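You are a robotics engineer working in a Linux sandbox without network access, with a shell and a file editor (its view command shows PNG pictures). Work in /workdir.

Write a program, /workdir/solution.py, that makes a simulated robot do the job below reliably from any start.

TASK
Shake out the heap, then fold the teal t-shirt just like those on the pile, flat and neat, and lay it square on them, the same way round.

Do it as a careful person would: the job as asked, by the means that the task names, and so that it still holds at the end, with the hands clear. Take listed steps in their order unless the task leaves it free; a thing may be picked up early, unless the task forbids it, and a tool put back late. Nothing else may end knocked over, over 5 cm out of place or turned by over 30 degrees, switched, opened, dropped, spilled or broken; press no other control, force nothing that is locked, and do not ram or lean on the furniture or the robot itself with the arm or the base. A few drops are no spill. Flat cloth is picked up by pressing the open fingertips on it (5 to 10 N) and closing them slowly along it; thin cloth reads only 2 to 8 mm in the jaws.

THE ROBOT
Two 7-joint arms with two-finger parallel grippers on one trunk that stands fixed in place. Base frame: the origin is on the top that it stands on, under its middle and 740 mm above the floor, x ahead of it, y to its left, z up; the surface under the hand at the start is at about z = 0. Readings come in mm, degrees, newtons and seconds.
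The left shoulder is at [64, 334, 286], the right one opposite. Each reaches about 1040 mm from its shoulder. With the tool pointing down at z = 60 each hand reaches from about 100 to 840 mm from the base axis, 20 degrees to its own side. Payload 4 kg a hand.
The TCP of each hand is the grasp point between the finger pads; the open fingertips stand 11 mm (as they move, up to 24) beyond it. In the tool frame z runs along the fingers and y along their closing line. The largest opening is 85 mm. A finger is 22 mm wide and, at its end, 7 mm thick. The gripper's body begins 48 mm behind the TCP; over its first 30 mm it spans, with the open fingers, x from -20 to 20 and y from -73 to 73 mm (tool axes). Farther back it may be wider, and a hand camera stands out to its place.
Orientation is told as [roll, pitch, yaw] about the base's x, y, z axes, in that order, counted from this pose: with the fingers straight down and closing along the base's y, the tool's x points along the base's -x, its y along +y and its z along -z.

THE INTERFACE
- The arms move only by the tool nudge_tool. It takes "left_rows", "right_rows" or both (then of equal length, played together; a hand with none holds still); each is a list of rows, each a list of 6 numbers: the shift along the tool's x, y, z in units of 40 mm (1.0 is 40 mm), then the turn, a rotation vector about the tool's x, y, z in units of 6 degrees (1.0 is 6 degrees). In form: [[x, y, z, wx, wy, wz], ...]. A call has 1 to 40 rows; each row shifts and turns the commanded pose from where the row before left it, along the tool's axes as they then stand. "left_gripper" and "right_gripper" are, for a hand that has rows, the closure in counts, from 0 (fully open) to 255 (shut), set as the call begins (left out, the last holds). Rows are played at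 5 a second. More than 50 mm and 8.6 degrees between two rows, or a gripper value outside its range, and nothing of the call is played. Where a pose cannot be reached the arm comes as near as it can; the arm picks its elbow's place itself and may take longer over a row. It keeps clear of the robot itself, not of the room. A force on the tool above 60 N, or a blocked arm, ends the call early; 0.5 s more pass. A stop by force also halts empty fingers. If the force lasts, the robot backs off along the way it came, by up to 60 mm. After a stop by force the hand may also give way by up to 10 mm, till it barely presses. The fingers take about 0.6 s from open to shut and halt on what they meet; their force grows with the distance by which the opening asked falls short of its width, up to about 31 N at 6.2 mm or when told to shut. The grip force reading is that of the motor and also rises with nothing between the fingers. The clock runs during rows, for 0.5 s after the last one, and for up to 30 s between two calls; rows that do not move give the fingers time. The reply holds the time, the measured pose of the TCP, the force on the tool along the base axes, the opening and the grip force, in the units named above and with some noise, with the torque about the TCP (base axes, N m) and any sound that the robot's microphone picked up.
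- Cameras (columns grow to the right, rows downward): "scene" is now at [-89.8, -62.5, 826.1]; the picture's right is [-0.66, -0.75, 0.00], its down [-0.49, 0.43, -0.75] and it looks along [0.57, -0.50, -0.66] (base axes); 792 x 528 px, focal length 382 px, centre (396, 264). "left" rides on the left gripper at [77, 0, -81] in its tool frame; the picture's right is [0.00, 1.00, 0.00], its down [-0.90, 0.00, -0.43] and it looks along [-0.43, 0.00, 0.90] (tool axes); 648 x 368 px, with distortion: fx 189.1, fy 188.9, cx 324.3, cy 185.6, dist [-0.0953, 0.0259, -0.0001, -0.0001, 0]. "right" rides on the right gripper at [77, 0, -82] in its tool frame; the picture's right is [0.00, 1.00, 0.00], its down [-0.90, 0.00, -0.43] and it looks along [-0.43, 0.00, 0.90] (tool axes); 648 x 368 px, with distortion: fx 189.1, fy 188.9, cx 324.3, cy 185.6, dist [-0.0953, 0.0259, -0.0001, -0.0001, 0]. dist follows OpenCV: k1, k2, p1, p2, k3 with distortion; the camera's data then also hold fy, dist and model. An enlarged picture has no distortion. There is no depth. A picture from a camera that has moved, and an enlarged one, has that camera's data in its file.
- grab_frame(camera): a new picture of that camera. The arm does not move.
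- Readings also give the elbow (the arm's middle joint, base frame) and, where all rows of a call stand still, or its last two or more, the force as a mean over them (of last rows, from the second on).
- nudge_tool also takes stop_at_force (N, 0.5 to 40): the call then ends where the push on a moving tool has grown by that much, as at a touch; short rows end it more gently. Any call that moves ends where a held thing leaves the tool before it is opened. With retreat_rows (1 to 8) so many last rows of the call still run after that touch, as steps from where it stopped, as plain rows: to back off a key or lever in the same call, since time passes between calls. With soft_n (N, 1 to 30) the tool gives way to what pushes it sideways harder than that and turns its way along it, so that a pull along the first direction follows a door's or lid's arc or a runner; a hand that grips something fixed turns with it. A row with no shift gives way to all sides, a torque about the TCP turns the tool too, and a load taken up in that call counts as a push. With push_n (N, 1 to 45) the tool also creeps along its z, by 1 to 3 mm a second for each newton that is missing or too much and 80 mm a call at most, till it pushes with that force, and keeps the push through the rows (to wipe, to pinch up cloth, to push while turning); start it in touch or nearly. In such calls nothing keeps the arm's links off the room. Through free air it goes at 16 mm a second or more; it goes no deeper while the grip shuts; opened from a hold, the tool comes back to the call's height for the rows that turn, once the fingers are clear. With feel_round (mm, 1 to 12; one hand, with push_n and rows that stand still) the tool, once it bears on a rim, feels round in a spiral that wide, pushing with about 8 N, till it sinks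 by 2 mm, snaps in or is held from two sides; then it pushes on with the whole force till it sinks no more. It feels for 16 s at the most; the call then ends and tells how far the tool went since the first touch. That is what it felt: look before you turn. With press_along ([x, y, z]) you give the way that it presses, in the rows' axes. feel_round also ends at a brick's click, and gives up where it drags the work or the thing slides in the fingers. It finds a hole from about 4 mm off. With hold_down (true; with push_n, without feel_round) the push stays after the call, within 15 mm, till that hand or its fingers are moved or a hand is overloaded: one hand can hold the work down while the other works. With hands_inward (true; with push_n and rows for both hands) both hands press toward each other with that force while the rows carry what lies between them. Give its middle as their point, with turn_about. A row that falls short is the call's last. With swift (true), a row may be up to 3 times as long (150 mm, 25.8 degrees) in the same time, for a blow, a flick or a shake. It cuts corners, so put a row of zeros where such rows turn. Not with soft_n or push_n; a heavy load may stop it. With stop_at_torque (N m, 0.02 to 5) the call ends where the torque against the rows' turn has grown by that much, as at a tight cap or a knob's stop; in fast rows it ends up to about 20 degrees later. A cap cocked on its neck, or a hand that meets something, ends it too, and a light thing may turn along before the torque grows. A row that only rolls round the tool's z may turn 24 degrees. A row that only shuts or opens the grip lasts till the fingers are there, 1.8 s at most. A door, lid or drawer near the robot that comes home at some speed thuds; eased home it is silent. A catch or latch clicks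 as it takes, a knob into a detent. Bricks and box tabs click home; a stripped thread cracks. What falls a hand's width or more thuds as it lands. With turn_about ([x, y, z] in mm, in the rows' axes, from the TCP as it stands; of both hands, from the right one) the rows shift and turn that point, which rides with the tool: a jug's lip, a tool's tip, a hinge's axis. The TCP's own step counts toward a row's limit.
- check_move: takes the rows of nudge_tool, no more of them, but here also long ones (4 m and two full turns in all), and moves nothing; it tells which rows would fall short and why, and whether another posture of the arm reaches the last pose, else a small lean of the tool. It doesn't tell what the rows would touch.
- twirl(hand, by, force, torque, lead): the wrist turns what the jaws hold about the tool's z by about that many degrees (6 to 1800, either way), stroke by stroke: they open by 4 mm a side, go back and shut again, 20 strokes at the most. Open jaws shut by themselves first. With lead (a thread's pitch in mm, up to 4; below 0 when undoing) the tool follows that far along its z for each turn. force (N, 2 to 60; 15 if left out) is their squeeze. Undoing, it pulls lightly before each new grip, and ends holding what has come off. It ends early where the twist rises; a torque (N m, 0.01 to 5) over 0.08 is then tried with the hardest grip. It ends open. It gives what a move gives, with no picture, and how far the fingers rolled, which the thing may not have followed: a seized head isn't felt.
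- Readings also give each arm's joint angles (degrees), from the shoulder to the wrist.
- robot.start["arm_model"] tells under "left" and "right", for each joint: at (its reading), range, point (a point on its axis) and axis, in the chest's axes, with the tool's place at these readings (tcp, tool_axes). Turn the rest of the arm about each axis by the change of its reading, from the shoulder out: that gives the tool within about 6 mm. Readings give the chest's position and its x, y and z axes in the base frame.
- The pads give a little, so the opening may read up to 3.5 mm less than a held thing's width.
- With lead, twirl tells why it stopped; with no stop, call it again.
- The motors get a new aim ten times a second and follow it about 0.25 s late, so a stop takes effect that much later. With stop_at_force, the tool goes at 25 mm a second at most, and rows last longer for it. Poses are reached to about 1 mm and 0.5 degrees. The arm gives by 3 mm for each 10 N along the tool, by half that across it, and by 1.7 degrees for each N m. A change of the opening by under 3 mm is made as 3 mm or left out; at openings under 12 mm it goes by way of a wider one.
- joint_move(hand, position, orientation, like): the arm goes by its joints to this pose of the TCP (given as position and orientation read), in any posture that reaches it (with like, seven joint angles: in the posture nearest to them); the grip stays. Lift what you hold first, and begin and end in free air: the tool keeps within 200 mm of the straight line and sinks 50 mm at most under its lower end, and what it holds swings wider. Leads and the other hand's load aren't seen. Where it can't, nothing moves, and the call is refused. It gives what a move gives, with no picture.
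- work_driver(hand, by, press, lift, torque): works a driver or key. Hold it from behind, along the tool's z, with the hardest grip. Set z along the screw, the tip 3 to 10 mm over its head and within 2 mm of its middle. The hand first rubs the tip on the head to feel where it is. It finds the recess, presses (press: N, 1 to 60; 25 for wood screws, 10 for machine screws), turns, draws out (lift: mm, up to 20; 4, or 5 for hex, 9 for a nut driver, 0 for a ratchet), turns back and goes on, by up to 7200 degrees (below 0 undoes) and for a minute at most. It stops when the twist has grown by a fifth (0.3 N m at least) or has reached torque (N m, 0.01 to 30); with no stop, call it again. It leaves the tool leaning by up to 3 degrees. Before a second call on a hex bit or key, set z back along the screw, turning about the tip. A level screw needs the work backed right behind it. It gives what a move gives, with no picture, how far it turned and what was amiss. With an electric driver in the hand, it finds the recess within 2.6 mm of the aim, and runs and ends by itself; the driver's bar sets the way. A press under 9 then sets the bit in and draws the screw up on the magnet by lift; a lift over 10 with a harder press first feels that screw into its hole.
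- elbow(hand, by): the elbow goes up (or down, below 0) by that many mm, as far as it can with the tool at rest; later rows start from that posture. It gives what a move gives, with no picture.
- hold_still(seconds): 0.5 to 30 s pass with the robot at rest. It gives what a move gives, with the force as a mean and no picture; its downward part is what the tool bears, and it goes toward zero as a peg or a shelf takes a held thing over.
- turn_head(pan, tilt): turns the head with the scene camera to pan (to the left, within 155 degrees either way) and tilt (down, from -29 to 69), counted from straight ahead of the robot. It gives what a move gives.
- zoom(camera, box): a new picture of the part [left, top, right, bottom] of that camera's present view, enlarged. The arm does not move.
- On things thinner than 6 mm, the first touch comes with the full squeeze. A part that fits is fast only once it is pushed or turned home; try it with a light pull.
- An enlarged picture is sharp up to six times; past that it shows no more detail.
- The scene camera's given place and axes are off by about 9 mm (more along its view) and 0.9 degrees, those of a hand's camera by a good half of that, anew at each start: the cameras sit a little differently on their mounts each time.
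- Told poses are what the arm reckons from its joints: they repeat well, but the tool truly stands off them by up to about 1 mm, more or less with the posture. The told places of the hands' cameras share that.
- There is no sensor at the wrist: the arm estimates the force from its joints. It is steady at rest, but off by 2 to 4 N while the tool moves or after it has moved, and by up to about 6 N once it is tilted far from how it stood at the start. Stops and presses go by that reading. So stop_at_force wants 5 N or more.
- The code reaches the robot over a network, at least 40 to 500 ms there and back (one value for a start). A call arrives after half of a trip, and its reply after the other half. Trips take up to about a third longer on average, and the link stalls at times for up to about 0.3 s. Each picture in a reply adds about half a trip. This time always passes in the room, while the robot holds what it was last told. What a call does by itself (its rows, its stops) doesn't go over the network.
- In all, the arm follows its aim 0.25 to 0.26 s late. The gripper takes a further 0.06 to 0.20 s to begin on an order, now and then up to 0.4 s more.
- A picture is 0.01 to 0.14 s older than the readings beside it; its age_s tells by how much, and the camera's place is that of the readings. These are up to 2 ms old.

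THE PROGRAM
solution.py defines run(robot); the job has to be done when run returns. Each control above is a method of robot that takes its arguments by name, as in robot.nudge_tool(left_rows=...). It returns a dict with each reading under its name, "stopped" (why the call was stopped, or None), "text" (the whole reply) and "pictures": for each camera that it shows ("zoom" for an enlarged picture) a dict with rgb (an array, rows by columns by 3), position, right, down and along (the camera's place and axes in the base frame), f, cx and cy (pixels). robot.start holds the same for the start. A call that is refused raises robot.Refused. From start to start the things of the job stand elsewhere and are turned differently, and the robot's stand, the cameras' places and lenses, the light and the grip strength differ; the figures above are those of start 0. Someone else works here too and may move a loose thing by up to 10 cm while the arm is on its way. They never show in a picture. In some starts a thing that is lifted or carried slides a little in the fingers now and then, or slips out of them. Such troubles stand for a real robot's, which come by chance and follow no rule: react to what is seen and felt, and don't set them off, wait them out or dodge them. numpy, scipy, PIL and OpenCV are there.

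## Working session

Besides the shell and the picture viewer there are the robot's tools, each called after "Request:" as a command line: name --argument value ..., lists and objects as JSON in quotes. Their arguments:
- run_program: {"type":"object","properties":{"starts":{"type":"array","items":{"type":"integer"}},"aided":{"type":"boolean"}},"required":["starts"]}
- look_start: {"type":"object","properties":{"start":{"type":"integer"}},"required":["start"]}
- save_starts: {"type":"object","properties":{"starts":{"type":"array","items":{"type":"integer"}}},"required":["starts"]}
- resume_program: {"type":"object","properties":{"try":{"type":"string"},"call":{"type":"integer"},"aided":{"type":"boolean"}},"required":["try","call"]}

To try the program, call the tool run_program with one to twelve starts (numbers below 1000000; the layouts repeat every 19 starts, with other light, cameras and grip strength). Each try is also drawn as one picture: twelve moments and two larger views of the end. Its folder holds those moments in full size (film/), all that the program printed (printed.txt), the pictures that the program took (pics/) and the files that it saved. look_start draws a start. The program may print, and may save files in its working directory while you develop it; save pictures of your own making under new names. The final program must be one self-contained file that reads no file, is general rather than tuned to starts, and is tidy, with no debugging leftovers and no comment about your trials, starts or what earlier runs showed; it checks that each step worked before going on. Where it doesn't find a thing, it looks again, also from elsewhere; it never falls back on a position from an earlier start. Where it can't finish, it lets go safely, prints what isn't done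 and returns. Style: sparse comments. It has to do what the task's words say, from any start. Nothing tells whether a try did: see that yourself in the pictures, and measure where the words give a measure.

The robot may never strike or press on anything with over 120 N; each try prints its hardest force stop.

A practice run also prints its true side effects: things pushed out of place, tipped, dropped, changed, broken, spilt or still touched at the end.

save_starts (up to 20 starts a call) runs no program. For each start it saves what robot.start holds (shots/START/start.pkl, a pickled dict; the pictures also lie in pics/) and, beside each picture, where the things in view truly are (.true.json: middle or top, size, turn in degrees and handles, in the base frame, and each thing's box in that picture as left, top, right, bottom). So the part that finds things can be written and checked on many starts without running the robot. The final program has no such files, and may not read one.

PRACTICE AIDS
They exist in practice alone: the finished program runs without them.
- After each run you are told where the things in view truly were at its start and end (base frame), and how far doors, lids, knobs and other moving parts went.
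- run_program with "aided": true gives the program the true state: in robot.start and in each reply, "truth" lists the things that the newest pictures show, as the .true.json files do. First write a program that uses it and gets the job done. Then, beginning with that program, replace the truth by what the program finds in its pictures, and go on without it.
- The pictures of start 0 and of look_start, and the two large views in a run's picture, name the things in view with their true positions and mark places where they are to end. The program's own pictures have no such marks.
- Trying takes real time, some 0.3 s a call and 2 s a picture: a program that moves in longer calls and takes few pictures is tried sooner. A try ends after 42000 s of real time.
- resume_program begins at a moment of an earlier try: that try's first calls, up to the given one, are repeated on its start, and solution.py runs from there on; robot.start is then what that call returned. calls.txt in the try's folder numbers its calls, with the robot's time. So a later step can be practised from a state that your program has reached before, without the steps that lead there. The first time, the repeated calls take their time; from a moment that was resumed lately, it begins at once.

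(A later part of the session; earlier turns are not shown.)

```bash
cd /workdir && sed -n 1,420p src/g_job.py
```

```text
PILE_HEIGHT = 42.0
HEM_HALF = 73.0
ROUGH = (60, 35, 9)
ROUNDS, TIME_LIMIT = 12, 6000.0


class Job:
    def __init__(self, robot):
        self.rig = Rig(robot)
        self.plan = self.rig.plan
        self.mounts = {camera: np.zeros(6) for camera in ("scene",) + HANDS}
        self.wood, self.close_views = {}, []
        self.sites = self.size = self.sight = self.wide = None
        self.grace = 0

    def view(self, camera, picture=None):
        picture = picture or self.rig.call("grab_frame", camera=camera)["pictures"][camera]
        return View(picture, camera, self.mounts, robot_balls(self.plan.arms, {h: self.rig.joints(h) for h in HANDS}, camera))

    def learn_wood(self, view):
        grid = Grid(view.frame()[0], 600, 6.0)
        rgb, seen = view.top(grid)
        tint, where = tints(rgb), seen & (self.plan.room.inside(grid.xy) > 20)
        if where.sum() > 500:
            self.wood[view.camera] = wood_tint(tint, where)
        return self.wood[view.camera]

    def look_round(self):
        """Finds the table with the head's camera; the head turns back only as far as the walls leave room."""
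        def glance(pan):
            self.rig.call("turn_head", pan=pan, tilt=62)
            return self.view("scene")

        views = [self.view("scene", self.rig.robot.start["pictures"]["scene"])] + [glance(pan) for pan in (-70, 0, 70)]
        room = find_table(views)
        for side in (1, -1):
            pans = side * np.arange(70, 146, 5)
            front = heading(np.radians(pans))
            free = np.minimum(*[room.from_wall(HEAD[:2] + 105 * front + s * 45 * left_of(front)) for s in (1, -1)]) > 20
            far = pans[max(np.cumprod(free).sum() - 1, 0)]
            if abs(far) > 100:
                views.append(glance(int(far)))
        self.rig.call("turn_head", pan=0, tilt=62)
        return views

    def teal_places(self, views):
        grid = Grid((0, 0), 1100, 6.0)
        teal = sum(is_teal(tints(v.top(grid, 20)[0]), self.learn_wood(v)) for v in views) * (self.plan.room.inside(grid.xy) > 0) > 0
        _, _, stats, centres = cv2.connectedComponentsWithStats(cv2.morphologyEx(teal.astype(np.uint8), cv2.MORPH_OPEN, disc(1)))
        return [grid.origin + grid.cell * c[::-1] for s, c in zip(stats[1:], centres[1:]) if s[cv2.CC_STAT_AREA] * grid.cell ** 2 > 3000]

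    def overlook(self, points, hands=HANDS):
        """Brings a hand's camera over the points; gives its picture."""
        rig, points = self.rig, at(points, 0)
        for cost, q, eye, hand in sorted((self.plan.viewpoint(h, rig.joints(h), points) + (h,) for h in hands), key=lambda o: o[0]):
            other = OTHER[hand]
            try:
                rig.arrange({hand: q, other: self.plan.aside(other, rig.joints(other), self.plan.arms[hand].balls(q)[None], (eye, points))})
            except Failed:
                continue
            return self.view(hand)
        raise Failed("no camera could be brought over the table")

    def enlarge(self, view, points):
        uv, (h, w) = view.project(points), view.rgb.shape[:2]
        low, high = np.maximum(uv.min(0) - 14, 0), np.minimum(uv.max(0) + 14, (w, h))
        box = [int(c) for c in np.r_[low, high]]
        return self.view(view.camera, self.rig.call("zoom", camera=view.camera, box=box)["pictures"]["zoom"])

    def look(self, points, z, pile=False, hands=HANDS):
        """The shirt (or the pile), expected within the points, from above."""
        for _ in range(3):
            wide = self.overlook(points, hands)
            wood, middle = self.learn_wood(wide), points.mean(0)
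            rough = Sight(wide, wood, self.plan.room, middle, z, middle if pile else None, 600, 4.0)
            points = dense(rough.outline, 40)
            if norm(rough.middle - wide.frame()[0][:2]) < 230 and rough.blind.mean() < 0.1:
                break
        self.wide, close = wide, self.enlarge(wide, at(rough.outline, z))
        self.close_views.append(close)
        return Sight(close, wood, self.plan.room, rough.middle, z, rough.middle if pile else None)

    def spots(self):
        """Places round the robot to look at for what is not found."""
        return [p for p in ring(np.zeros(2), 430)[::2] if self.plan.room.inside(p) > 50]

    def seek(self, middle, reach, z, pile=False):
        for place in [middle] + sorted(self.spots(), key=lambda p: norm(p - middle)):
            with contextlib.suppress(LookupError, Failed):
                return self.look(ring(place, reach), z, pile)
        raise Lost("the pile was not found" if pile else "the shirt was not found")

    def teal_things(self, views):
        sights = []
        for spot in [None] + self.spots():
            if spot is not None:
                with contextlib.suppress(Failed):
                    views.append(self.overlook(ring(spot, 200)))
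            for place in self.teal_places(views):
                with contextlib.suppress(LookupError, Failed):
                    if all(s.inset(place) < -40 for s in sights):
                        sight = self.look(ring(place, 150), PILE_HEIGHT, True)
                        sights += [sight] * all(s.inset(sight.middle) < 0 for s in sights)
            if len(sights) > 1:
                return sights
        raise Failed("the heap and the pile were not both found")

    def survey(self):
        views = self.look_round()
        self.plan.room = find_table(views)
        calibrate(views, self.plan.room, self.mounts)
        self.plan.room = room = find_table(views)
        sights = self.teal_things(views)
        fits = [as_stack(s, PILE_HEIGHT) for s in sights]
        order = np.argsort([fit.misfit + 10 * (s.inked < 1000) for s, fit in zip(sights, fits)])
        room.pile, heap = fits[order[0]], sights[order[1]]
        self.sites = best_sites(self.plan, heap.middle)
        bare = self.sites[0][1].world(200, 0)
        for hand in HANDS:
            with contextlib.suppress(Failed):
                wide = self.overlook(ring(bare, 200), [hand])
                self.learn_wood(wide)
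                self.close_views.append(self.enlarge(wide, at(ring(bare, 260), 0)))
        calibrate(views + self.close_views, room, self.mounts)
        self.find_pile()
        self.size = np.array([room.pile.length + 2, room.pile.width + 8])
        self.find(heap.middle, 150, 15)

    def find_pile(self):
        """Looks where the pile is now; a sight that is not of the pile alone is passed over."""
        room = self.plan.room
        for _ in range(2):
            pile = as_stack(self.seek(room.pile.middle, 150, PILE_HEIGHT, True), PILE_HEIGHT)
            if max(abs(pile.length - room.pile.length), abs(pile.width - room.pile.width)) < 25:
                room.pile = pile
                return

    def pile_left(self):
        """Whether the last wide picture shows bare table where the pile was."""
        pile, grid = self.plan.room.pile, Grid(self.plan.room.pile.middle, 160, 4.0)
        rgb, seen = self.wide.top(grid, pile.height)
        there = seen & (pile.distance(grid.xy) < -12)
        return (is_wood(tints(rgb), self.wood[self.wide.camera]) & there).sum() * grid.cell ** 2 > 2500

    def find(self, middle, reach=260, z=8):
        self.sight = self.seek(middle, reach, z)
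        if self.pile_left():
            before = self.plan.room.pile.middle
            self.find_pile()
            if norm(self.plan.room.pile.middle - before) > 15:
                self.sites = best_sites(self.plan, middle)
                self.sight = self.seek(middle, reach, z)

    def choose(self, options):
        """The best plan among options (cost, goals) that the arms can follow, or None."""
        return best_of(self.plan, sorted(options, key=lambda o: o[0]))

    def first_plan(self, choices):
        """The best plan from the first of the choices (each a list of goals) that has one, or None."""
        plans = (self.choose([(0.3 * float(self.plan.strain(goals)), goals) for goals in 2 * choice]) for choice in choices)
        return next(filter(None, plans), None)

    def connect(self, ways, drop):
        """The best plan that joins one of the ways (cost, first keys, last keys) through the air."""
        ways = sorted(ways, key=lambda w: w[0] + 0.5 * float(self.plan.strain(w[1]) + self.plan.strain(w[2])) + wringing(*w[1:]))
        return self.choose([(cost + 0.3 * strain, goals) for cost, start, end in ways[:5] for strain, goals in bridges(self.plan, start, end, drop)])

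    def carry(self, ways, drop, jaws):
        """Takes the shirt along one of the ways and looks at it again. False if there is no way."""
        plan = self.connect(ways, drop)
        if plan:
            last = len(next(iter(ways[0][2].values())))
            done = self.rig.perform(plan, jaws, -last)
            self.find(np.mean([s.tips[-6:-2, :2] for s in plan.values()], (0, 1)) if done else self.sight.middle)
        return bool(plan)

    def trail(self, holds=None):
        """Lifts the shirt by a tip (or one of the holds: cost, key, way on), shakes it and trails it out on the table."""
        plan, ways = self.plan, []
        holds = holds or [(12 * share, Key(at(point + 16 * inward, 0), bearing(inward) + np.pi / 2, ROUGH), 34 * inward) for point, inward, share in self.sight.tips()]
        for hand in HANDS:
            lines = trail_lines(plan, hand, self.sites[0][1])
            for merit, key, way in holds:
                start = {hand: taking(key) + [Key(key.tip + at(way, 330), key.yaw, FREE, 300.0)]}
                ways += [(cost + merit + plan.rng.random(), start, {hand: trailing(line)}) for cost, line in lines]
        return self.carry(ways, 500, 45)

    def stretch(self):
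        """Lifts the shirt by two far tips and lays it down between them."""
        tips = self.sight.tips()
        a, b = min(itertools.product(tips, tips), key=lambda t: 10 * (t[0][2] + t[1][2]) - norm(t[0][0] - t[1][0]) / 40)
        span, across = norm(a[0] - b[0]) - 30, bearing(a[0] - b[0]) + np.pi / 2
        if span < 340:
            return False
        keys, ways = [Key(at(p + 16 * inward, 0), bearing(inward) + np.pi / 2, ROUGH) for p, inward, _ in (a, b)], []
        for pair in PAIRS:
            for cost, place in spread_places(self.plan, pair, span, self.sites[0][1]):
                ways += [(cost, {h: taking(k) + [Key(at(k.tip, 260), across + np.pi * round((k.yaw - across) / np.pi), LOOSE, 300.0)] for h, k in zip(hands, keys)},
                          both(pair, lambda s: spreading(place, s, span))) for hands in PAIRS]
        return self.carry(ways, 350, 45)

    def hang(self, frame, grips, flip):
        """Lifts the shirt by two points (u, v) of its frame, so that it hangs out, and lays it on a site, turned over or not."""
        way = left_of(grips[1] - grips[0])
        edge = Frame(grips.mean(0), bearing(way * np.sign(way @ ((230, 0) - grips[0]))))
        hold, mirror = frame.moved(*edge.origin, edge.angle), -1 if flip else 1
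        span, drop = norm(way) + 3, edge.local(Pattern.EDGE)[:, 0].max() + 12
        points = dict(zip(np.sign(edge.local(grips)[:, 1]), frame.world(*grips.T)))
        landing = (Pattern.EDGE[::8] + 60 * heading(edge.angle)) * (1, mirror)
        starts = [min((both(pair, lambda s: lifting(hold, points[s], s, span, drop, reach)) for reach in (120, 0.62 * drop)), key=self.plan.strain) for pair in PAIRS]
        ways = []
        for cost, site in self.sites:
            place = site.moved(edge.origin[0], mirror * edge.origin[1], mirror * edge.angle)
            ways += [(0.5 * (cost + crowding(self.plan, site, landing, -80, 10, 10)), start,
                      both(pair[::mirror], lambda s: laying(place, s, span, drop, 40 if flip else 5))) for pair, start in zip(PAIRS, starts)]
        return self.carry(ways, drop, 34)

    def edges(self, shape):
        """The edges that the shirt can be taken by, each with two grips (u, v): a side, "hem" or "shoulders"."""
        frame, found, hems = shape.frame, {}, []
        for s in (1, -1):
            (corner, hem), (_, sleeve) = self.sight.corners(frame, s)
            if norm(corner - OUTLINE[1] * (1, s)) < 50:
                hems.append(hem)
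                if norm(hem - sleeve) > 220:
                    found[s] = np.array([hem, sleeve])
        if len(hems) == 2:
            found["hem"] = np.array(hems)
        if shape.flaw(lambda u, v: (u > 372) & (abs(v) > 90)) < 25:
            found["shoulders"] = frame.local(np.array([self.sight.grip(frame.world(385, 135 * s), -heading(frame.angle), 14) for s in (1, -1)]))
        return found

    def rehang(self, shape, tried):
        """Hangs the shirt by the edge that leaves its flaws free to fall out."""
        flap, rumpled = shape.flaw(lambda u, v: u > 400) > 20, shape.flaw(lambda u, v: u < 230) > 22
        by_side = any(edge in (1, -1) for edge, _ in tried[-1:])
        costs = {s: 0.02 * min(shape.flaw(lambda u, v: v * s > 120), 80) + 2 * flap + 2.5 * (rumpled and by_side) for s in (1, -1)}
        costs.update(hem=1.0 if flap else 4.0, shoulders=1.5 + 4 * flap + 3 * (not rumpled))
        options = [(costs[edge] + 2.0 * (flip != shape.face_up) + 0.5 * flip + 1.2 * tried[-3:].count((edge, shape.face_up)), edge, grips, flip)
                   for edge, grips in self.edges(shape).items() for flip in (False, True)]
        for _, edge, grips, flip in sorted(options, key=lambda o: o[0]):
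            log(' try edge', {'hem': 2, 'shoulders': 3}.get(edge, edge), 'flip', flip)
            if self.hang(shape.frame, grips, flip):
                tried.append((edge, shape.face_up))
                return True
        return False

    def free_sleeve(self, shape):
        """Hangs the shirt by one side if the other sleeve is tucked in and the arms can do it."""
        edges = self.edges(shape)
        return any(s in edges and shape.tucked(-s) and self.hang(shape.frame, edges[s], False) for s in (1, -1))

    def foldable(self, frame):
        """Whether the shirt has room where it lies and the arms can fold and lift it there."""
        pile = self.plan.room.pile
        corners = [(s, *grip * (1, s)) for s in (1, -1) for _, grip in self.sight.corners(frame, s)]
        return (crowding(self.plan, frame, HULL, -5, 10, 0) <= 1
                and all(self.first_plan([[{h: side_folding(frame, s, u, v, 200 - v, 10)} for h in HANDS]]) for s, u, v in corners)
                and self.first_plan([[both(pair, lambda s: hem_folding(frame, s, pinch=(30, 45, 9))) for pair in PAIRS]])
                and self.connect([(0, *turning_over(pair, frame.moved(200), pile.fold, pile.height)) for pair in PAIRS] * 2, 230))

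    def spread(self):
        """Shakes the shirt out till it lies flat, face down, where it can be folded."""
        tried, last, touch_ups = [], None, 2
        for _ in range(24):
            shape = Pattern(self.sight) if self.sight.area > 75000 else None
            if shape and shape.match > 0.38:
                if last and not shape.face_up and shape.untidiness(max(len(tried) - 3, 0)) < 1:
                    if touch_ups and self.free_sleeve(shape):
                        touch_ups -= 1
                        continue
                    if self.foldable(shape.frame):
                        return shape
                if self.rehang(shape, tried):
                    last = self.rehang
                    continue
            moves = [self.stretch, self.trail] if last not in (None, self.stretch) else [self.trail, self.stretch]
            last = next((move for move in moves if move()), None)
        raise Spoilt("the shirt could not be spread out flat")

    def turn_in(self, frame, side, corners, height):
        """Folds corners (u, v, where v is to end) over, with both hands if the arms allow it, else only the first."""
        def first(pinch, further):
            return side_folding(frame, side, *np.subtract(corners[0], (0, 0, further)), height, pinch)

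        together = [[{a: first(*how), b: side_folding(frame, side, *corner, height)} for a, b in PAIRS] for how in PINCHES.items() for corner in corners[1:]]
        plan = self.first_plan(together + [[{h: first(pinch, 14 + short)} for h in HANDS] for pinch, short in PINCHES.items()])
        if not plan:
            raise Spoilt("a side is out of reach")
        self.rig.perform(plan)

    def fold_sides(self, frame):
        """Folds both sides in, a little further at the hem, which will lie hidden. Gives the shirt's frame."""
        line = half = np.array([HEM_HALF, self.size[1] / 2])
        known = Pattern.EDGE[Pattern.EDGE[:, 1] < 60]
        for side, height in ((1, 10), (-1, 20)):
            for attempt in range(5):
                corners = []
                for (point, (u, v)), limit, flat, bend in zip(self.sight.corners(frame, side), line, (142, 232), (26, 42)):
                    if side * point[1] > limit + 28:
                        slack = (flat - side * v) / 2 if abs(flat - side * v) < 30 else 0
                        corners.append((u, side * v, 2 * limit + bend - side * v - slack))
                if not corners or attempt == 4:
                    break
                self.turn_in(frame, side, corners, height)
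                self.find(frame.world(210, 0))
                frame = self.sight.fit(frame, known)
            got = np.array([self.sight.side(frame, side, *zone) for zone in ((20, 130), (230, 360))])
            log('side', side, 'line', line, 'got', got, 'moves', attempt)
            if corners or (np.abs(got - line - (3, 0)) > (21, 14)).any():
                raise Spoilt("a side did not fold straight")
            line = half - (got - half - (3, 0)) / 2 - (0, 2)
            known = np.vstack([known[known[:, 1] > -60], dense(np.stack([(75, 295), got], -1))])
        return frame

    def fold_hem(self, angle):
        """Folds the hem up toward the collar."""
        for _ in range(4):
            strip = as_stack(self.sight, 20, angle)
            if strip.length < 0.9 * LENGTH:
                return
            sides = [self.sight.side(strip.fold, s, 10, 70) for s in (1, -1)]
            hem, end = strip.fold.moved(0, (sides[0] - sides[1]) / 2), 2 * (strip.length - self.size[0]) - 56
            log('strip', strip.length, strip.width, strip.misfit, strip.stray, 'sides', sides, 'end', end)
            plan = self.first_plan([both(pair, lambda s: hem_folding(hem, s, max(sum(sides) - 44, 105), end, pinch)) for pair in PAIRS] for pinch in PINCHES)
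            if plan:
                done = self.rig.perform(plan)
                self.find(strip.world(-110, 0) if done else strip.middle, 200 if done else 260, 18)
        raise Spoilt("the hem could not be folded up")

    def packet(self, angle):
        """The folded shirt as last seen; it lies face down."""
        packet = as_stack(self.sight, 35, angle)
        log('packet', packet.length, packet.width, packet.misfit, packet.stray)
        if (np.abs((packet.length - 2, packet.width + 6) - self.size) > np.add((10, 15), self.grace)).any() or packet.stray > 11 + self.grace:
            raise Spoilt("the shirt did not fold up neatly")
        return packet

    def put_on_pile(self, packet):
        """Lifts the folded shirt by its fold and lays it on the pile, face up. True if all went as planned."""
        self.find_pile()
        pile = self.plan.room.pile
        goal = pile.fold.moved((pile.length - packet.length) / 2 + 14)
        for attempt in range(3):
            plan = self.connect([(0, *turning_over(pair, packet.fold, goal, pile.height)) for pair in PAIRS] * 2, 230)
            if plan:
                return self.rig.perform(plan, 44, -7, or_back=True)
        raise Spoilt("the pile is out of reach")

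    def fold_and_lay(self):
        angle = self.fold_sides(self.spread().frame).angle
        self.fold_hem(angle)
        for _ in range(3):
            if self.put_on_pile(self.packet(angle)):
                return
            self.find(self.sight.middle, 200, 18)
        raise Spoilt("the folded shirt could not be lifted")

    def faults(self):
        """What is amiss with the shirt on the pile."""
        pile = self.plan.room.pile
        top, frame = self.seek(pile.middle, 150, pile.height + 16, True), Frame(pile.middle, pile.angle)
        if top.inset(pile.middle) < 40 or not top.inked:
            return ["it does not lie face up on the pile"]
        (u, v), ink = frame.local(top.outline).T, frame.local(top.grid.xy[top.ink]).mean(0)
        bulges = [out.max() - np.median(out[(out > 0) & (np.abs(along) < 65)]) for out, along in ((v, u), (-v, u), (-u, v))]
        log('final L %.0f W %.0f u %.0f %.0f v %.0f %.0f' % (np.ptp(u), np.ptp(v), u.min(), u.max(), v.min(), v.max()), 'bulges', np.array(bulges), 'ink %.2f' % (top.inked / pile.inked), ink, 'pile', pile.ink)
        over = {"it is larger than those on the pile": max(np.ptp(u) - pile.length - 2, np.ptp(v) - pile.width) - 23,
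                "it is not square on the pile": max(np.abs(u).max() - pile.length / 2, np.abs(v).max() - pile.width / 2) - 20,
                "something sticks out": max(bulges) - 10,
                "it lies askew": 2 * (abs(np.degrees(top.slant(pile.angle))) - 6),
                "its collar is not in the middle": abs(ink[1] - pile.ink[1]) - 16,
                "its collar does not lie on that of the pile": pile.ink[0] + 1 - ink[0],
                "its front is not smooth": 100 * (0.65 - top.inked / pile.inked)}
        return [what for what, by in over.items() if by > self.grace]

    def take_back(self):
        """Lifts the shirt off the pile and trails it out on the table."""
        pile = self.plan.room.pile
        for u in (-50, -110, -170):
            point = at(pile.world(u, 0), pile.height + 4)
            with contextlib.suppress(Lost):
                if self.trail([(0, Key(point, pile.angle + turn, ROUGH), np.zeros(2)) for turn in (0, np.pi / 2)]):
                    return self.find_pile()
        raise Lost("the shirt could not be taken up again")

    def work(self):
        """Does the job, anew as long as the result is not neat. Gives what is left amiss."""
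        self.survey()
        for turn in itertools.count(1):
            self.grace, laid = max(turn - 4, 0), True
            try:
                self.fold_and_lay()
                faults = self.faults()
                log('FAULTS', faults)
            except Spoilt as spoilt:
                log('SPOILT', spoilt)
                faults, laid = [str(spoilt)], False
            except Lost as lost:
                log('LOST')
                faults = [str(lost)]
            if not faults or turn == ROUNDS or self.rig.now["time_s"] > TIME_LIMIT:
                return faults
            if laid:
                self.take_back()


def run(robot):
    job = Job(robot)
    try:
        faults = job.work()
    except (Failed, robot.Refused) as failure:
        faults = [str(failure)]
        job.rig.release()
    print("Not done: " + "; ".join(faults) if faults else "The shirt lies folded on the pile.")
```

```bash
cd /workdir && cat src/b_plan.py
```

```text
class Frame:
    """A place and a direction u on the table (or a batch of them); v runs to the left of u."""

    def __init__(self, origin, angle):
        self.origin, self.angle = np.asarray(origin, float), np.asarray(angle, float)

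    def __getitem__(self, i):
        return Frame(self.origin[i], self.angle[i])

    def world(self, u, v):
        d = heading(self.angle)
        return self.origin + np.asarray(u)[..., None] * d + np.asarray(v)[..., None] * left_of(d)

    def local(self, xy):
        d, offset = heading(self.angle), xy[..., :2] - self.origin
        return np.stack([dot(offset, d), dot(offset, left_of(d))], -1)

    def moved(self, u=0.0, v=0.0, turn=0.0):
        return Frame(self.world(u, v), self.angle + turn)

    def key(self, u, v, z, *how):
        """A key that holds an edge which runs along v."""
        return Key(at(self.world(u, v), z), self.angle + np.pi / 2, *how)


class Stack(Frame):
    """A folded shirt or a pile: the origin is the middle of the collar end, u points away from the fold."""

    def __init__(self, origin, angle, length, width, height):
        super().__init__(origin, angle)
        self.length, self.width, self.height = length, width, height
        self.middle, self.fold = self.world(-length / 2, 0), self.moved(-length)

    def distance(self, xy):
        d = np.abs(self.local(xy) + (self.length / 2, 0)) - (self.length / 2, self.width / 2)
        return norm(np.maximum(d, 0)) + np.minimum(d.max(-1), 0)


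class Room:
    """The table top, the walls along it and the pile on it."""

    def __init__(self, middle, axes, half, walls):
        self.middle, self.axes, self.half, self.walls = middle, axes, half, walls
        self.pile = None

    def inside(self, xy):
        return (self.half - np.abs((xy[..., :2] - self.middle) @ self.axes.T)).min(-1)

    def from_wall(self, xy):
        d = np.full(xy.shape[:-1], 1e3)
        for normal, offset in self.walls:
            d = np.minimum(d, offset - xy[..., :2] @ normal)
        return d

    def from_pile(self, xy):
        return np.full(xy.shape[:-1], 1e3) if self.pile is None else self.pile.distance(xy)


FINGER_TIP = 24.0
FINGER_HALF = 11.0
HAND_CAMERA, FREE_VIEW = np.array([77.0, 0.0, -81.0]), np.array([-0.14, 0.0, 0.99])
JOINT_WEIGHTS = np.array([1.5, 1.5, 1.0, 1.0, 0.6, 0.6, 0.5])
TUCKED = np.radians([[0, 0, 135, 0, 50], [0, 0, 132, 0, 55], [0, 0, 30, 90, 100], [0, 0, 30, -90, 100]])
WALL_MARGINS = np.array([12, 20, 28, 35, 28, 20] + [15] * 10)
SHY_RADII = Arm.RADII + np.float32([16, 12, 6] + [0] * 13)
PINCH, SET_DOWN, LOOSE, FREE = (12, 35, 9), (20, 50, 30), (45, 85, 60), (150, 85, 60)


def finger_offset(R):
    """From the TCP to where the shut fingertips touch, which is near their lowest corner."""
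    tilt = R[..., 2, :1]
    return FINGER_TIP * R[..., 2] - FINGER_HALF * np.abs(tilt) * UP - 8 * np.clip(tilt / 0.3, -1, 1) * R[..., 0] * (1, 1, 0)


class Key:
    """A point of the fingertips' way, with the heading of the edge that they hold.

    play bounds the hand's turn, lean and roll there in degrees; without it the hand goes over from the keys around.
    With a twist, the lean is counted from the lean of the pinch plus that many degrees.
    """

    def __init__(self, tip, yaw, play=None, speed=230.0, twist=np.nan):
        self.tip, self.yaw, self.play, self.speed, self.twist = np.asarray(tip, float), yaw, play, speed, twist


class Stroke:
    """Fingertip points with their attitudes, the lean of the pinch, and the joints' way through them."""

    def __init__(self, keys, angles, lean, way, cost, fault):
        self.keys, self.angles, self.lean, self.way, self.cost, self.fault = keys, angles, lean, way, cost, fault
        self.tips = np.array([k.tip for k in keys])


def steps(counts):
    """Weights of the keys along a way with counts[i] even steps from key i to key i + 1."""
    s = np.concatenate([[0.0]] + [i + np.arange(1, n + 1) / n for i, n in enumerate(counts)])
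    return np.maximum(1 - np.abs(s[:, None] - np.arange(len(counts) + 1)), 0)


def knot_weights(keys):
    """Share of each key with play in the attitude at every key, and those plays."""
    knots = [i for i, k in enumerate(keys) if k.play is not None]
    weights = np.array([np.interp(range(len(keys)), knots, e) for e in np.eye(len(knots))]).T
    return weights, np.radians([keys[i].play for i in knots]), knots


class Search:
    """A population of attitudes for one hand's keys."""

    SIZE, ELITE = 120, 10

    def __init__(self, planner, hand, keys, counts, partner, begin):
        self.planner, self.hand, self.keys, self.begin = planner, hand, keys, begin
        self.tips, self.yaws = np.array([k.tip for k in keys]), np.unwrap([k.yaw for k in keys])
        self.steps = steps(counts)
        self.blend, self.play, knots = knot_weights(keys)
        self.best, rng = None, planner.rng
        guess = planner.easy_lean(hand, self.tips[knots], self.yaws[knots], partner if partner is None else partner[knots])
        self.twists = np.radians([keys[i].twist for i in knots])
        self.tied = ~np.isnan(self.twists)
        guess[0, 1] = np.r_[guess[0, 1], (guess[:, 1] - self.twists)[self.tied]].mean()
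        guess[self.tied, 1] = 0
        spread = rng.uniform(0.05, 0.6, (self.SIZE, 1, 1))
        self.x = np.clip(guess / np.maximum(self.play, 1e-6), -1, 1) + spread * rng.normal(size=(self.SIZE,) + self.play.shape)
        self.swivel, self.flips = rng.normal(0, 0.45, self.SIZE), rng.random((self.SIZE, 2)) < (0.5, 0.12)
        self.noise = 0.22

    def advance(self, others):
        arm, rng = self.planner.arms[self.hand], self.planner.rng
        self.x = self.x.clip(-1, 1)
        offsets = self.x * self.play
        lean = offsets[:, :1, 1].copy()
        if self.begin:
            q, first, lean[:] = self.begin
            flipped = self.flips[:, 0] = abs(wrap(first[0] - self.yaws[0])) > np.pi / 2
            offsets[:, 0] = wrap(first[0] - self.yaws[0] - np.pi * flipped), *first[1:] * (-1 if flipped else 1)
        offsets[:, self.tied, 1] += lean + self.twists[self.tied]
        sign = np.where(self.flips[:, :1], -1.0, 1.0)
        angles = self.blend @ offsets
        angles = np.stack([angles[..., 0] + self.yaws + np.pi * self.flips[:, :1], sign * angles[..., 1], sign * angles[..., 2]], -1)
        R = attitude(self.steps @ angles)
        p = self.steps @ self.tips - finger_offset(R)
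        q, short = (np.tile(q, (self.SIZE, 1)), np.zeros(self.SIZE)) if self.begin else arm.inverse(p[:, 0], R[:, 0], self.swivel, self.flips[:, 1])
        way, miss = arm.follow(q, p, R)
        fault, tight = self.planner.judge(self.hand, way, miss, others)
        fault[:, 0] = 0 if self.begin else fault[:, 0] + np.maximum(short - 2, 0) / 4
        local = 6 * fault + 2 * (fault > 0) + tight + 0.2 * way[..., 2] ** 2 + 0.08 * way[..., 4] ** 2
        own = (self.x ** 2 * np.sqrt(self.play)).sum(-1) * 0.4
        cost = 0.5 * (local.max(-1) + local.mean(-1)) + own.mean(-1) + 0.05 * np.abs(np.diff(offsets, axis=1)).sum((-1, -2))
        order = np.argsort(cost)
        i = order[0]
        self.best = Stroke(self.keys, angles[i], lean[i, 0], way[i], cost[i], fault[i].max())
        self.balls = arm.balls(way[i])
        share = self.steps @ self.blend
        near = local @ (share / share.sum(0)) + own + 0.1 * cost[:, None]
        pick = rng.choice(order[:self.ELITE], self.SIZE)
        pick[0] = i
        mixed = np.argsort(near, 0)[rng.integers(0, self.ELITE, near.shape), np.arange(near.shape[1])]
        parents = np.where(np.arange(self.SIZE)[:, None] % 2, mixed, pick[:, None])
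        noise = self.noise * rng.uniform(0.2, 1.6, self.SIZE) * (np.arange(self.SIZE) > 0)
        self.x = self.x[parents, np.arange(near.shape[1])] + noise[:, None, None] * rng.normal(size=self.x.shape)
        self.swivel = self.swivel[pick] + noise * rng.normal(size=self.SIZE)
        self.flips = self.flips[pick] ^ (rng.random(self.flips.shape) < noise[:, None] * (0.8, 0.2))
        self.noise = max(0.85 * self.noise, 0.05)


class Plan(dict):
    """The strokes of the hands that take part."""

    @property
    def cost(self):
        return sum(s.cost for s in self.values())

    @property
    def fault(self):
        return max(s.fault for s in self.values())

    @property
    def size(self):
        return len(next(iter(self.values())).keys)

    def part(self, *ends):
        return Plan({h: Stroke(s.keys[slice(*ends)], s.angles[slice(*ends)], s.lean, s.way, s.cost, s.fault) for h, s in self.items()})


class Planner:
    def __init__(self, start):
        chest = np.array(start["chest position"], float)
        self.arms = {h: Arm(start["arm_model"][h], chest) for h in HANDS}
        self.room = None
        self.rng = np.random.default_rng(0)

    def from_robot(self, xy):
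        """Distance on the table from the robot's three feet."""
        bases = [norm(xy[..., :2] - arm.shoulder[:2]) - 50 for arm in self.arms.values()]
        return np.min(bases + [segment_distance(xy[..., :2], *POST_FOOT) - 36], 0)

    def clearance(self, hand, balls):
        r = Arm.RADII
        free = [(segment_distance(balls, *POST) - r - 40).min(-1), (norm(balls - HEAD) - r - 140).min(-1)]
        for h, arm in self.arms.items():
            d = balls - arm.shoulder.astype(np.float32)
            d[..., 2] = np.maximum(d[..., 2], 0)
            free.append((norm(d) - r - 70 - np.minimum(d[..., 2], 70) / 3.5)[..., 4 if h == hand else 0:].min(-1))
        free.append(gap_between(balls[..., 7:, :], balls[..., :3, :], r[7:], r[:3]))
        if self.room:
            floor = np.where(self.room.from_pile(balls) < r / 2, self.room.pile.height if self.room.pile else 0.0, 0.0)
            above = np.maximum(balls[..., 2] - floor, -self.room.inside(balls)) - r
            free += [above[..., :-1].min(-1), (self.room.from_wall(balls) - r - WALL_MARGINS).min(-1)]
            if self.room.pile:
                tip = balls[..., -1, :] + 0.6 * (balls[..., -1, :] - balls[..., 10, :])
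                free.append(3 * np.maximum(self.room.from_pile(tip) - 28, tip[..., 2] - self.room.pile.height))
        return np.min(free, 0)

    def judge(self, hand, way, miss, others=None):
        """Fault (0 where the arm can be) and discomfort along joint ways (..., n, 7)."""
        arm = self.arms[hand]
        balls = arm.balls(way)
        slack, free = arm.slack(way), self.clearance(hand, balls)
        if others is not None:
            gap = gap_between(balls, others, SHY_RADII, SHY_RADII)
            free = np.minimum(free, gap - np.where(np.arange(gap.shape[-1]) == 0, 13, 6))
        straight = np.degrees(np.abs(way[..., 3]))
        jump = np.degrees(np.abs(np.diff(way, axis=-2, prepend=way[..., :1, :])).max(-1))
        fault = (np.maximum(1.5 - slack, 0) + np.maximum(-free, 0) / 4 + np.maximum(miss - 15, 0) / 4
                 + np.maximum(14 - straight, 0) / 2 + np.maximum(jump - 45, 0) / 4)
        return fault, np.minimum(excess(10 - slack, 10) + excess(25 - free, 25) + excess(32 - straight, 20), 4)

    def easy_lean(self, hand, tips, yaws, partner):
        """Turn, lean and roll that bring the wrist to where the arm is at ease."""
        offset = tips[:, :2] - self.arms[hand].shoulder[:2]
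        r, height = norm(offset), tips[:, 2] + 334 - self.arms[hand].shoulder[2]
        lean = np.radians(np.arange(0, 91, 5))[:, None]
        fits = np.hypot(r - 334 * np.sin(lean), height - 334 * (1 - np.cos(lean))) < 670 + 40 * np.sin(lean)
        inward = np.where(fits.any(0), np.sin(lean[fits.argmax(0), 0]), 1) - np.maximum(310 - r, 0) / 334
        shift = -inward[:, None] * unit(offset)
        if partner is not None:
            apart = tips[:, :2] - partner[:, :2]
            shift = shift + unit(apart) * np.maximum(230 - norm(apart), 0)[:, None] / 668
        d = heading(yaws)
        return np.arcsin(np.stack([0 * r, dot(shift, d), -dot(shift, left_of(d))], -1).clip(-1, 1))

    def solve(self, goals, begin=None, still=None, rounds=5):
        """Attitudes for the keys of one or both hands. begin: their joints, attitudes and pinch leans now; still: balls to keep off."""
        tips = {h: np.array([k.tip for k in keys]) for h, keys in goals.items()}
        turns = [np.abs(np.diff(np.unwrap([k.yaw for k in keys]))) * 170 for keys in goals.values()]
        counts = np.ceil(np.max([norm(np.diff(t, axis=0)) for t in tips.values()] + turns, 0) / 60).astype(int).clip(2)
        searches = {h: Search(self, h, keys, counts, tips.get(OTHER[h]), begin and begin[h]) for h, keys in goals.items()}
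        for turn in range(4 * rounds):
            for h, search in searches.items():
                other = searches.get(OTHER[h])
                search.advance(other.balls if other and other.best else still)
            plan = Plan({h: s.best for h, s in searches.items()})
            if (turn >= rounds - 1 and plan.fault == 0) or (turn >= 2 and plan.fault > min(60 / turn, 250 / turn ** 2)):
                break
        return plan

    def foresee(self, plan, joints=None, still=None):
        """The fault of a plan in fine steps, begun at these joints or at its own."""
        ways = {}
        for h, s in plan.items():
            along = steps([8] * (len(s.keys) - 1))
            R = attitude(along @ s.angles)
            ways[h] = self.arms[h].follow(joints[h] if joints else s.way[0], along @ s.tips - finger_offset(R), R)
        balls = {h: self.arms[h].balls(way) for h, (way, _) in ways.items()}
        return max(self.judge(h, *ways[h], balls.get(OTHER[h], still))[0][1:].max() for h in plan)

    def strain(self, goals):
        """A quick guess at how hard batches of keys are to reach."""
        total, lines = 0.0, []
        for h, keys in goals.items():
            along = steps([2] * (len(keys) - 1))
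            blend, play, _ = knot_weights(keys)
            play = np.degrees(along @ blend @ play)
            tips = along @ np.stack(np.broadcast_arrays(*[k.tip for k in keys]), -2)
            yaws = np.stack(np.broadcast_arrays(*[k.yaw for k in keys]), -1) @ along.T
            xy, shoulder = tips[..., :2], self.arms[h].shoulder[:2]
            r, way = norm(xy - shoulder), bearing(xy - shoulder)
            give = np.hypot(play[:, 1] * np.cos(way - yaws), play[:, 2] * np.sin(way - yaws))
            post = np.stack([-0.21 * (tips[..., 2] + 300), 0 * r], -1)
            cost = (excess(np.hypot(r, tips[..., 2] + 48) - 670, 50 + 3.5 * give) + excess(310 - r, 50 + 2.5 * give)
                    + excess(140 - segment_distance(xy, post, 0 * post), 40 + give) + excess(130 - segment_distance(post, shoulder, xy), 110)
                    + excess(190 - norm(xy - self.arms[OTHER[h]].shoulder[:2]), 70) + excess(110 - self.room.from_wall(xy), 50)
                    + excess(np.degrees(np.abs(np.unwrap(way))) - 165, 25))
            total = total + cost.max(-1)
            lines.append((xy, shoulder, xy - 150 * unit(xy - shoulder)))
        if len(lines) == 2:
            apart = np.minimum(*[segment_distance(a[0], b[1], b[2]) for a, b in (lines, lines[::-1])])
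            crossed = np.all([dot(left_of(a[0] - a[1]), b[0] - a[1]) * dot(left_of(a[0] - a[1]), b[1] - a[1]) < 0 for a, b in (lines, lines[::-1])], 0)
            total = total + excess(170 - np.where(crossed, -apart, apart), 110).max(-1)
        return total

    def route(self, hand, q, goal, others, floor=150.0):
        """Postures that lead from joints q to goal through free air, or None."""
        arm, along, best = self.arms[hand], steps([12] * 3), None
        ends = arm.forward(np.stack([q, goal]))[0]
        vias = (q + np.array([[1], [2]]) / 3 * (goal - q))[None]
        for size, spread in ((1, 0.0), (60, 0.3), (200, 0.6), (80, 0.3), (80, 0.15), (80, 0.1), (80, 0.05)):
            vias = np.tile(vias, (size, 1, 1))
            spread = spread * self.rng.uniform(0.2, 1.2, (size, 1, 1))
            if size > 100:
                vias[60:] = q + self.rng.uniform((-0.1, 0.8), (0.2, 1.1), (size - 60, 2))[..., None] * (goal - q)
                vias[60:, :, 1:6], spread[60:] = self.rng.choice(TUCKED, (size - 60, 1)), spread[60:] ** 2 / 6
            noise = self.rng.normal(size=(size, 1, 7)) + 0.6 * self.rng.normal(size=(size, 2, 7))
            vias = np.clip(vias + spread * noise, arm.low + 0.1, arm.high - 0.1)
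            way = along @ np.concatenate([np.tile(q, (size, 1, 1)), vias, np.tile(goal, (size, 1, 1))], 1)
            fault, tight = (c[:, 2:-1].max(-1) for c in self.judge(hand, way, 0, others))
            p = arm.forward(way)[0]
            lowest = np.minimum(floor, np.min([e[2] + 0.7 * norm(p - e) for e in ends], 0) - 3)
            fault = fault + np.maximum(np.maximum(lowest - p[..., 2], p[..., 2] - 1200), 0).max(-1) / 4
            cost = 10 * fault + 3 * (fault > 0) + tight + 0.3 * norm(np.diff(way, axis=1)).sum(-1)
            i = cost.argmin()
            if best is None or cost[i] < best[0]:
                best = cost[i], fault[i], tight[i], way[i], p[i], vias[i:i + 1]
            _, fault, tight, way, p, vias = best
            if fault == 0 and tight < 1:
                break
        if fault > 0.5:
            return None
        stops = [0]
        for j in range(2, len(way)):
            i = stops[-1]
            bowed = np.abs(way[i:j + 1] - np.linspace(way[i], way[j], j - i + 1)).max() > 0.02
            if bowed or segment_distance(p[i:j], p[i], p[j]).max() > 70 or p[i:j, 2].min() < min(p[i, 2], p[j, 2]) - 20:
                stops.append(j - 1)
        return way[stops[1:] + [-1]]

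    def postures(self, hand, p, angles):
        """Joints for a batch of tool poses, with their balls and their cost."""
        arm = self.arms[hand]
        q, miss = arm.inverse(p, attitude(angles), self.rng.normal(0, 0.3, len(p)))
        fault, tight = self.judge(hand, q[:, None], 5 * miss[:, None])
        return q, arm.balls(q), (50 * (fault > 0) + fault + 2 * tight)[:, 0] + 0.3 * (q[:, 2] ** 2 + q[:, 4] ** 2) + excess(np.abs(q[:, 6]) - 2, 1)

    def aside(self, hand, q, others, sight=None, must=False):
        """A posture near q that keeps off the balls others and out of a sight (eye, points)."""
        n, arm = 500, self.arms[hand]
        p = at(arm.shoulder[:2] + heading(self.rng.uniform(-3, 3, n)) * self.rng.uniform(280, 480, (n, 1)), self.rng.uniform(230, 480, n))
        options, balls, cost = self.postures(hand, p, self.rng.normal(0, (9, 0.15, 0.15), (n, 3)))
        if not must and arm.forward(q)[0][2] > 90:
            options, balls, cost = np.vstack([options, q]), np.vstack([balls, arm.balls(q)[None]]), np.r_[cost, 0]
        cost = cost + 0.5 * norm((options - q) * JOINT_WEIGHTS) + 3 * excess(60 - gap_between(balls[:, None], others).min(-1), 40)
        if sight:
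            cost = cost + 30 * hidden(balls, Arm.RADII + 35, *sight)
        return options[cost.argmin()]

    def viewpoint(self, hand, q, points):
        """Cost and posture for a look from above at the points with the hand's camera, and the camera's place."""
        n, target = 700, points.mean(0)
        angles = self.rng.normal(0, (9, 0.17, 0.17), (n, 3))
        R = attitude(angles)
        ray, far = R @ FREE_VIEW, self.rng.uniform(520, 640, n)
        eye = target - far[:, None] * ray
        options, balls, cost = self.postures(hand, eye - R @ HAND_CAMERA, angles)
        fixed = fixed_balls(self.arms)
        across = (points - eye[:, None]) @ R
        cut = (np.abs(np.arctan2(-across[..., 0], across[..., 2]) - 0.14) > 0.46).mean(-1)
        covered = hidden(balls[:, :7], Arm.RADII[:7] + 20, eye, points) + hidden(fixed[:, :3], fixed[:, 3], eye, points) + cut
        cost = cost + 30 * covered + (norm(ray[:, :2]) / 0.2) ** 2 + 0.3 * norm((options - q) * JOINT_WEIGHTS)
        i = cost.argmin()
        return cost[i], options[i], eye[i]


def fixed_balls(arms):
    """Balls (x, y, z, radius) that cover the post and the arms' bases."""
    balls = [np.r_[POST[0] + t * (POST[1] - POST[0]), 32] for t in np.linspace(0, 0.8, 18)]
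    balls += [np.r_[x, 0, 10, 42] for x in (-55, -15, 25, 50)]
    return np.array(balls + [np.r_[arm.shoulder[:2], z, 58] for arm in arms.values() for z in np.linspace(0, 230, 7)])


def hidden(balls, radii, eye, points):
    """Share of the points that the balls hide from the eye."""
    d = segment_distance(balls[..., :, None, :], eye[..., None, None, :], points)
    return (d < radii[:, None]).any(-2).mean(-1)
```

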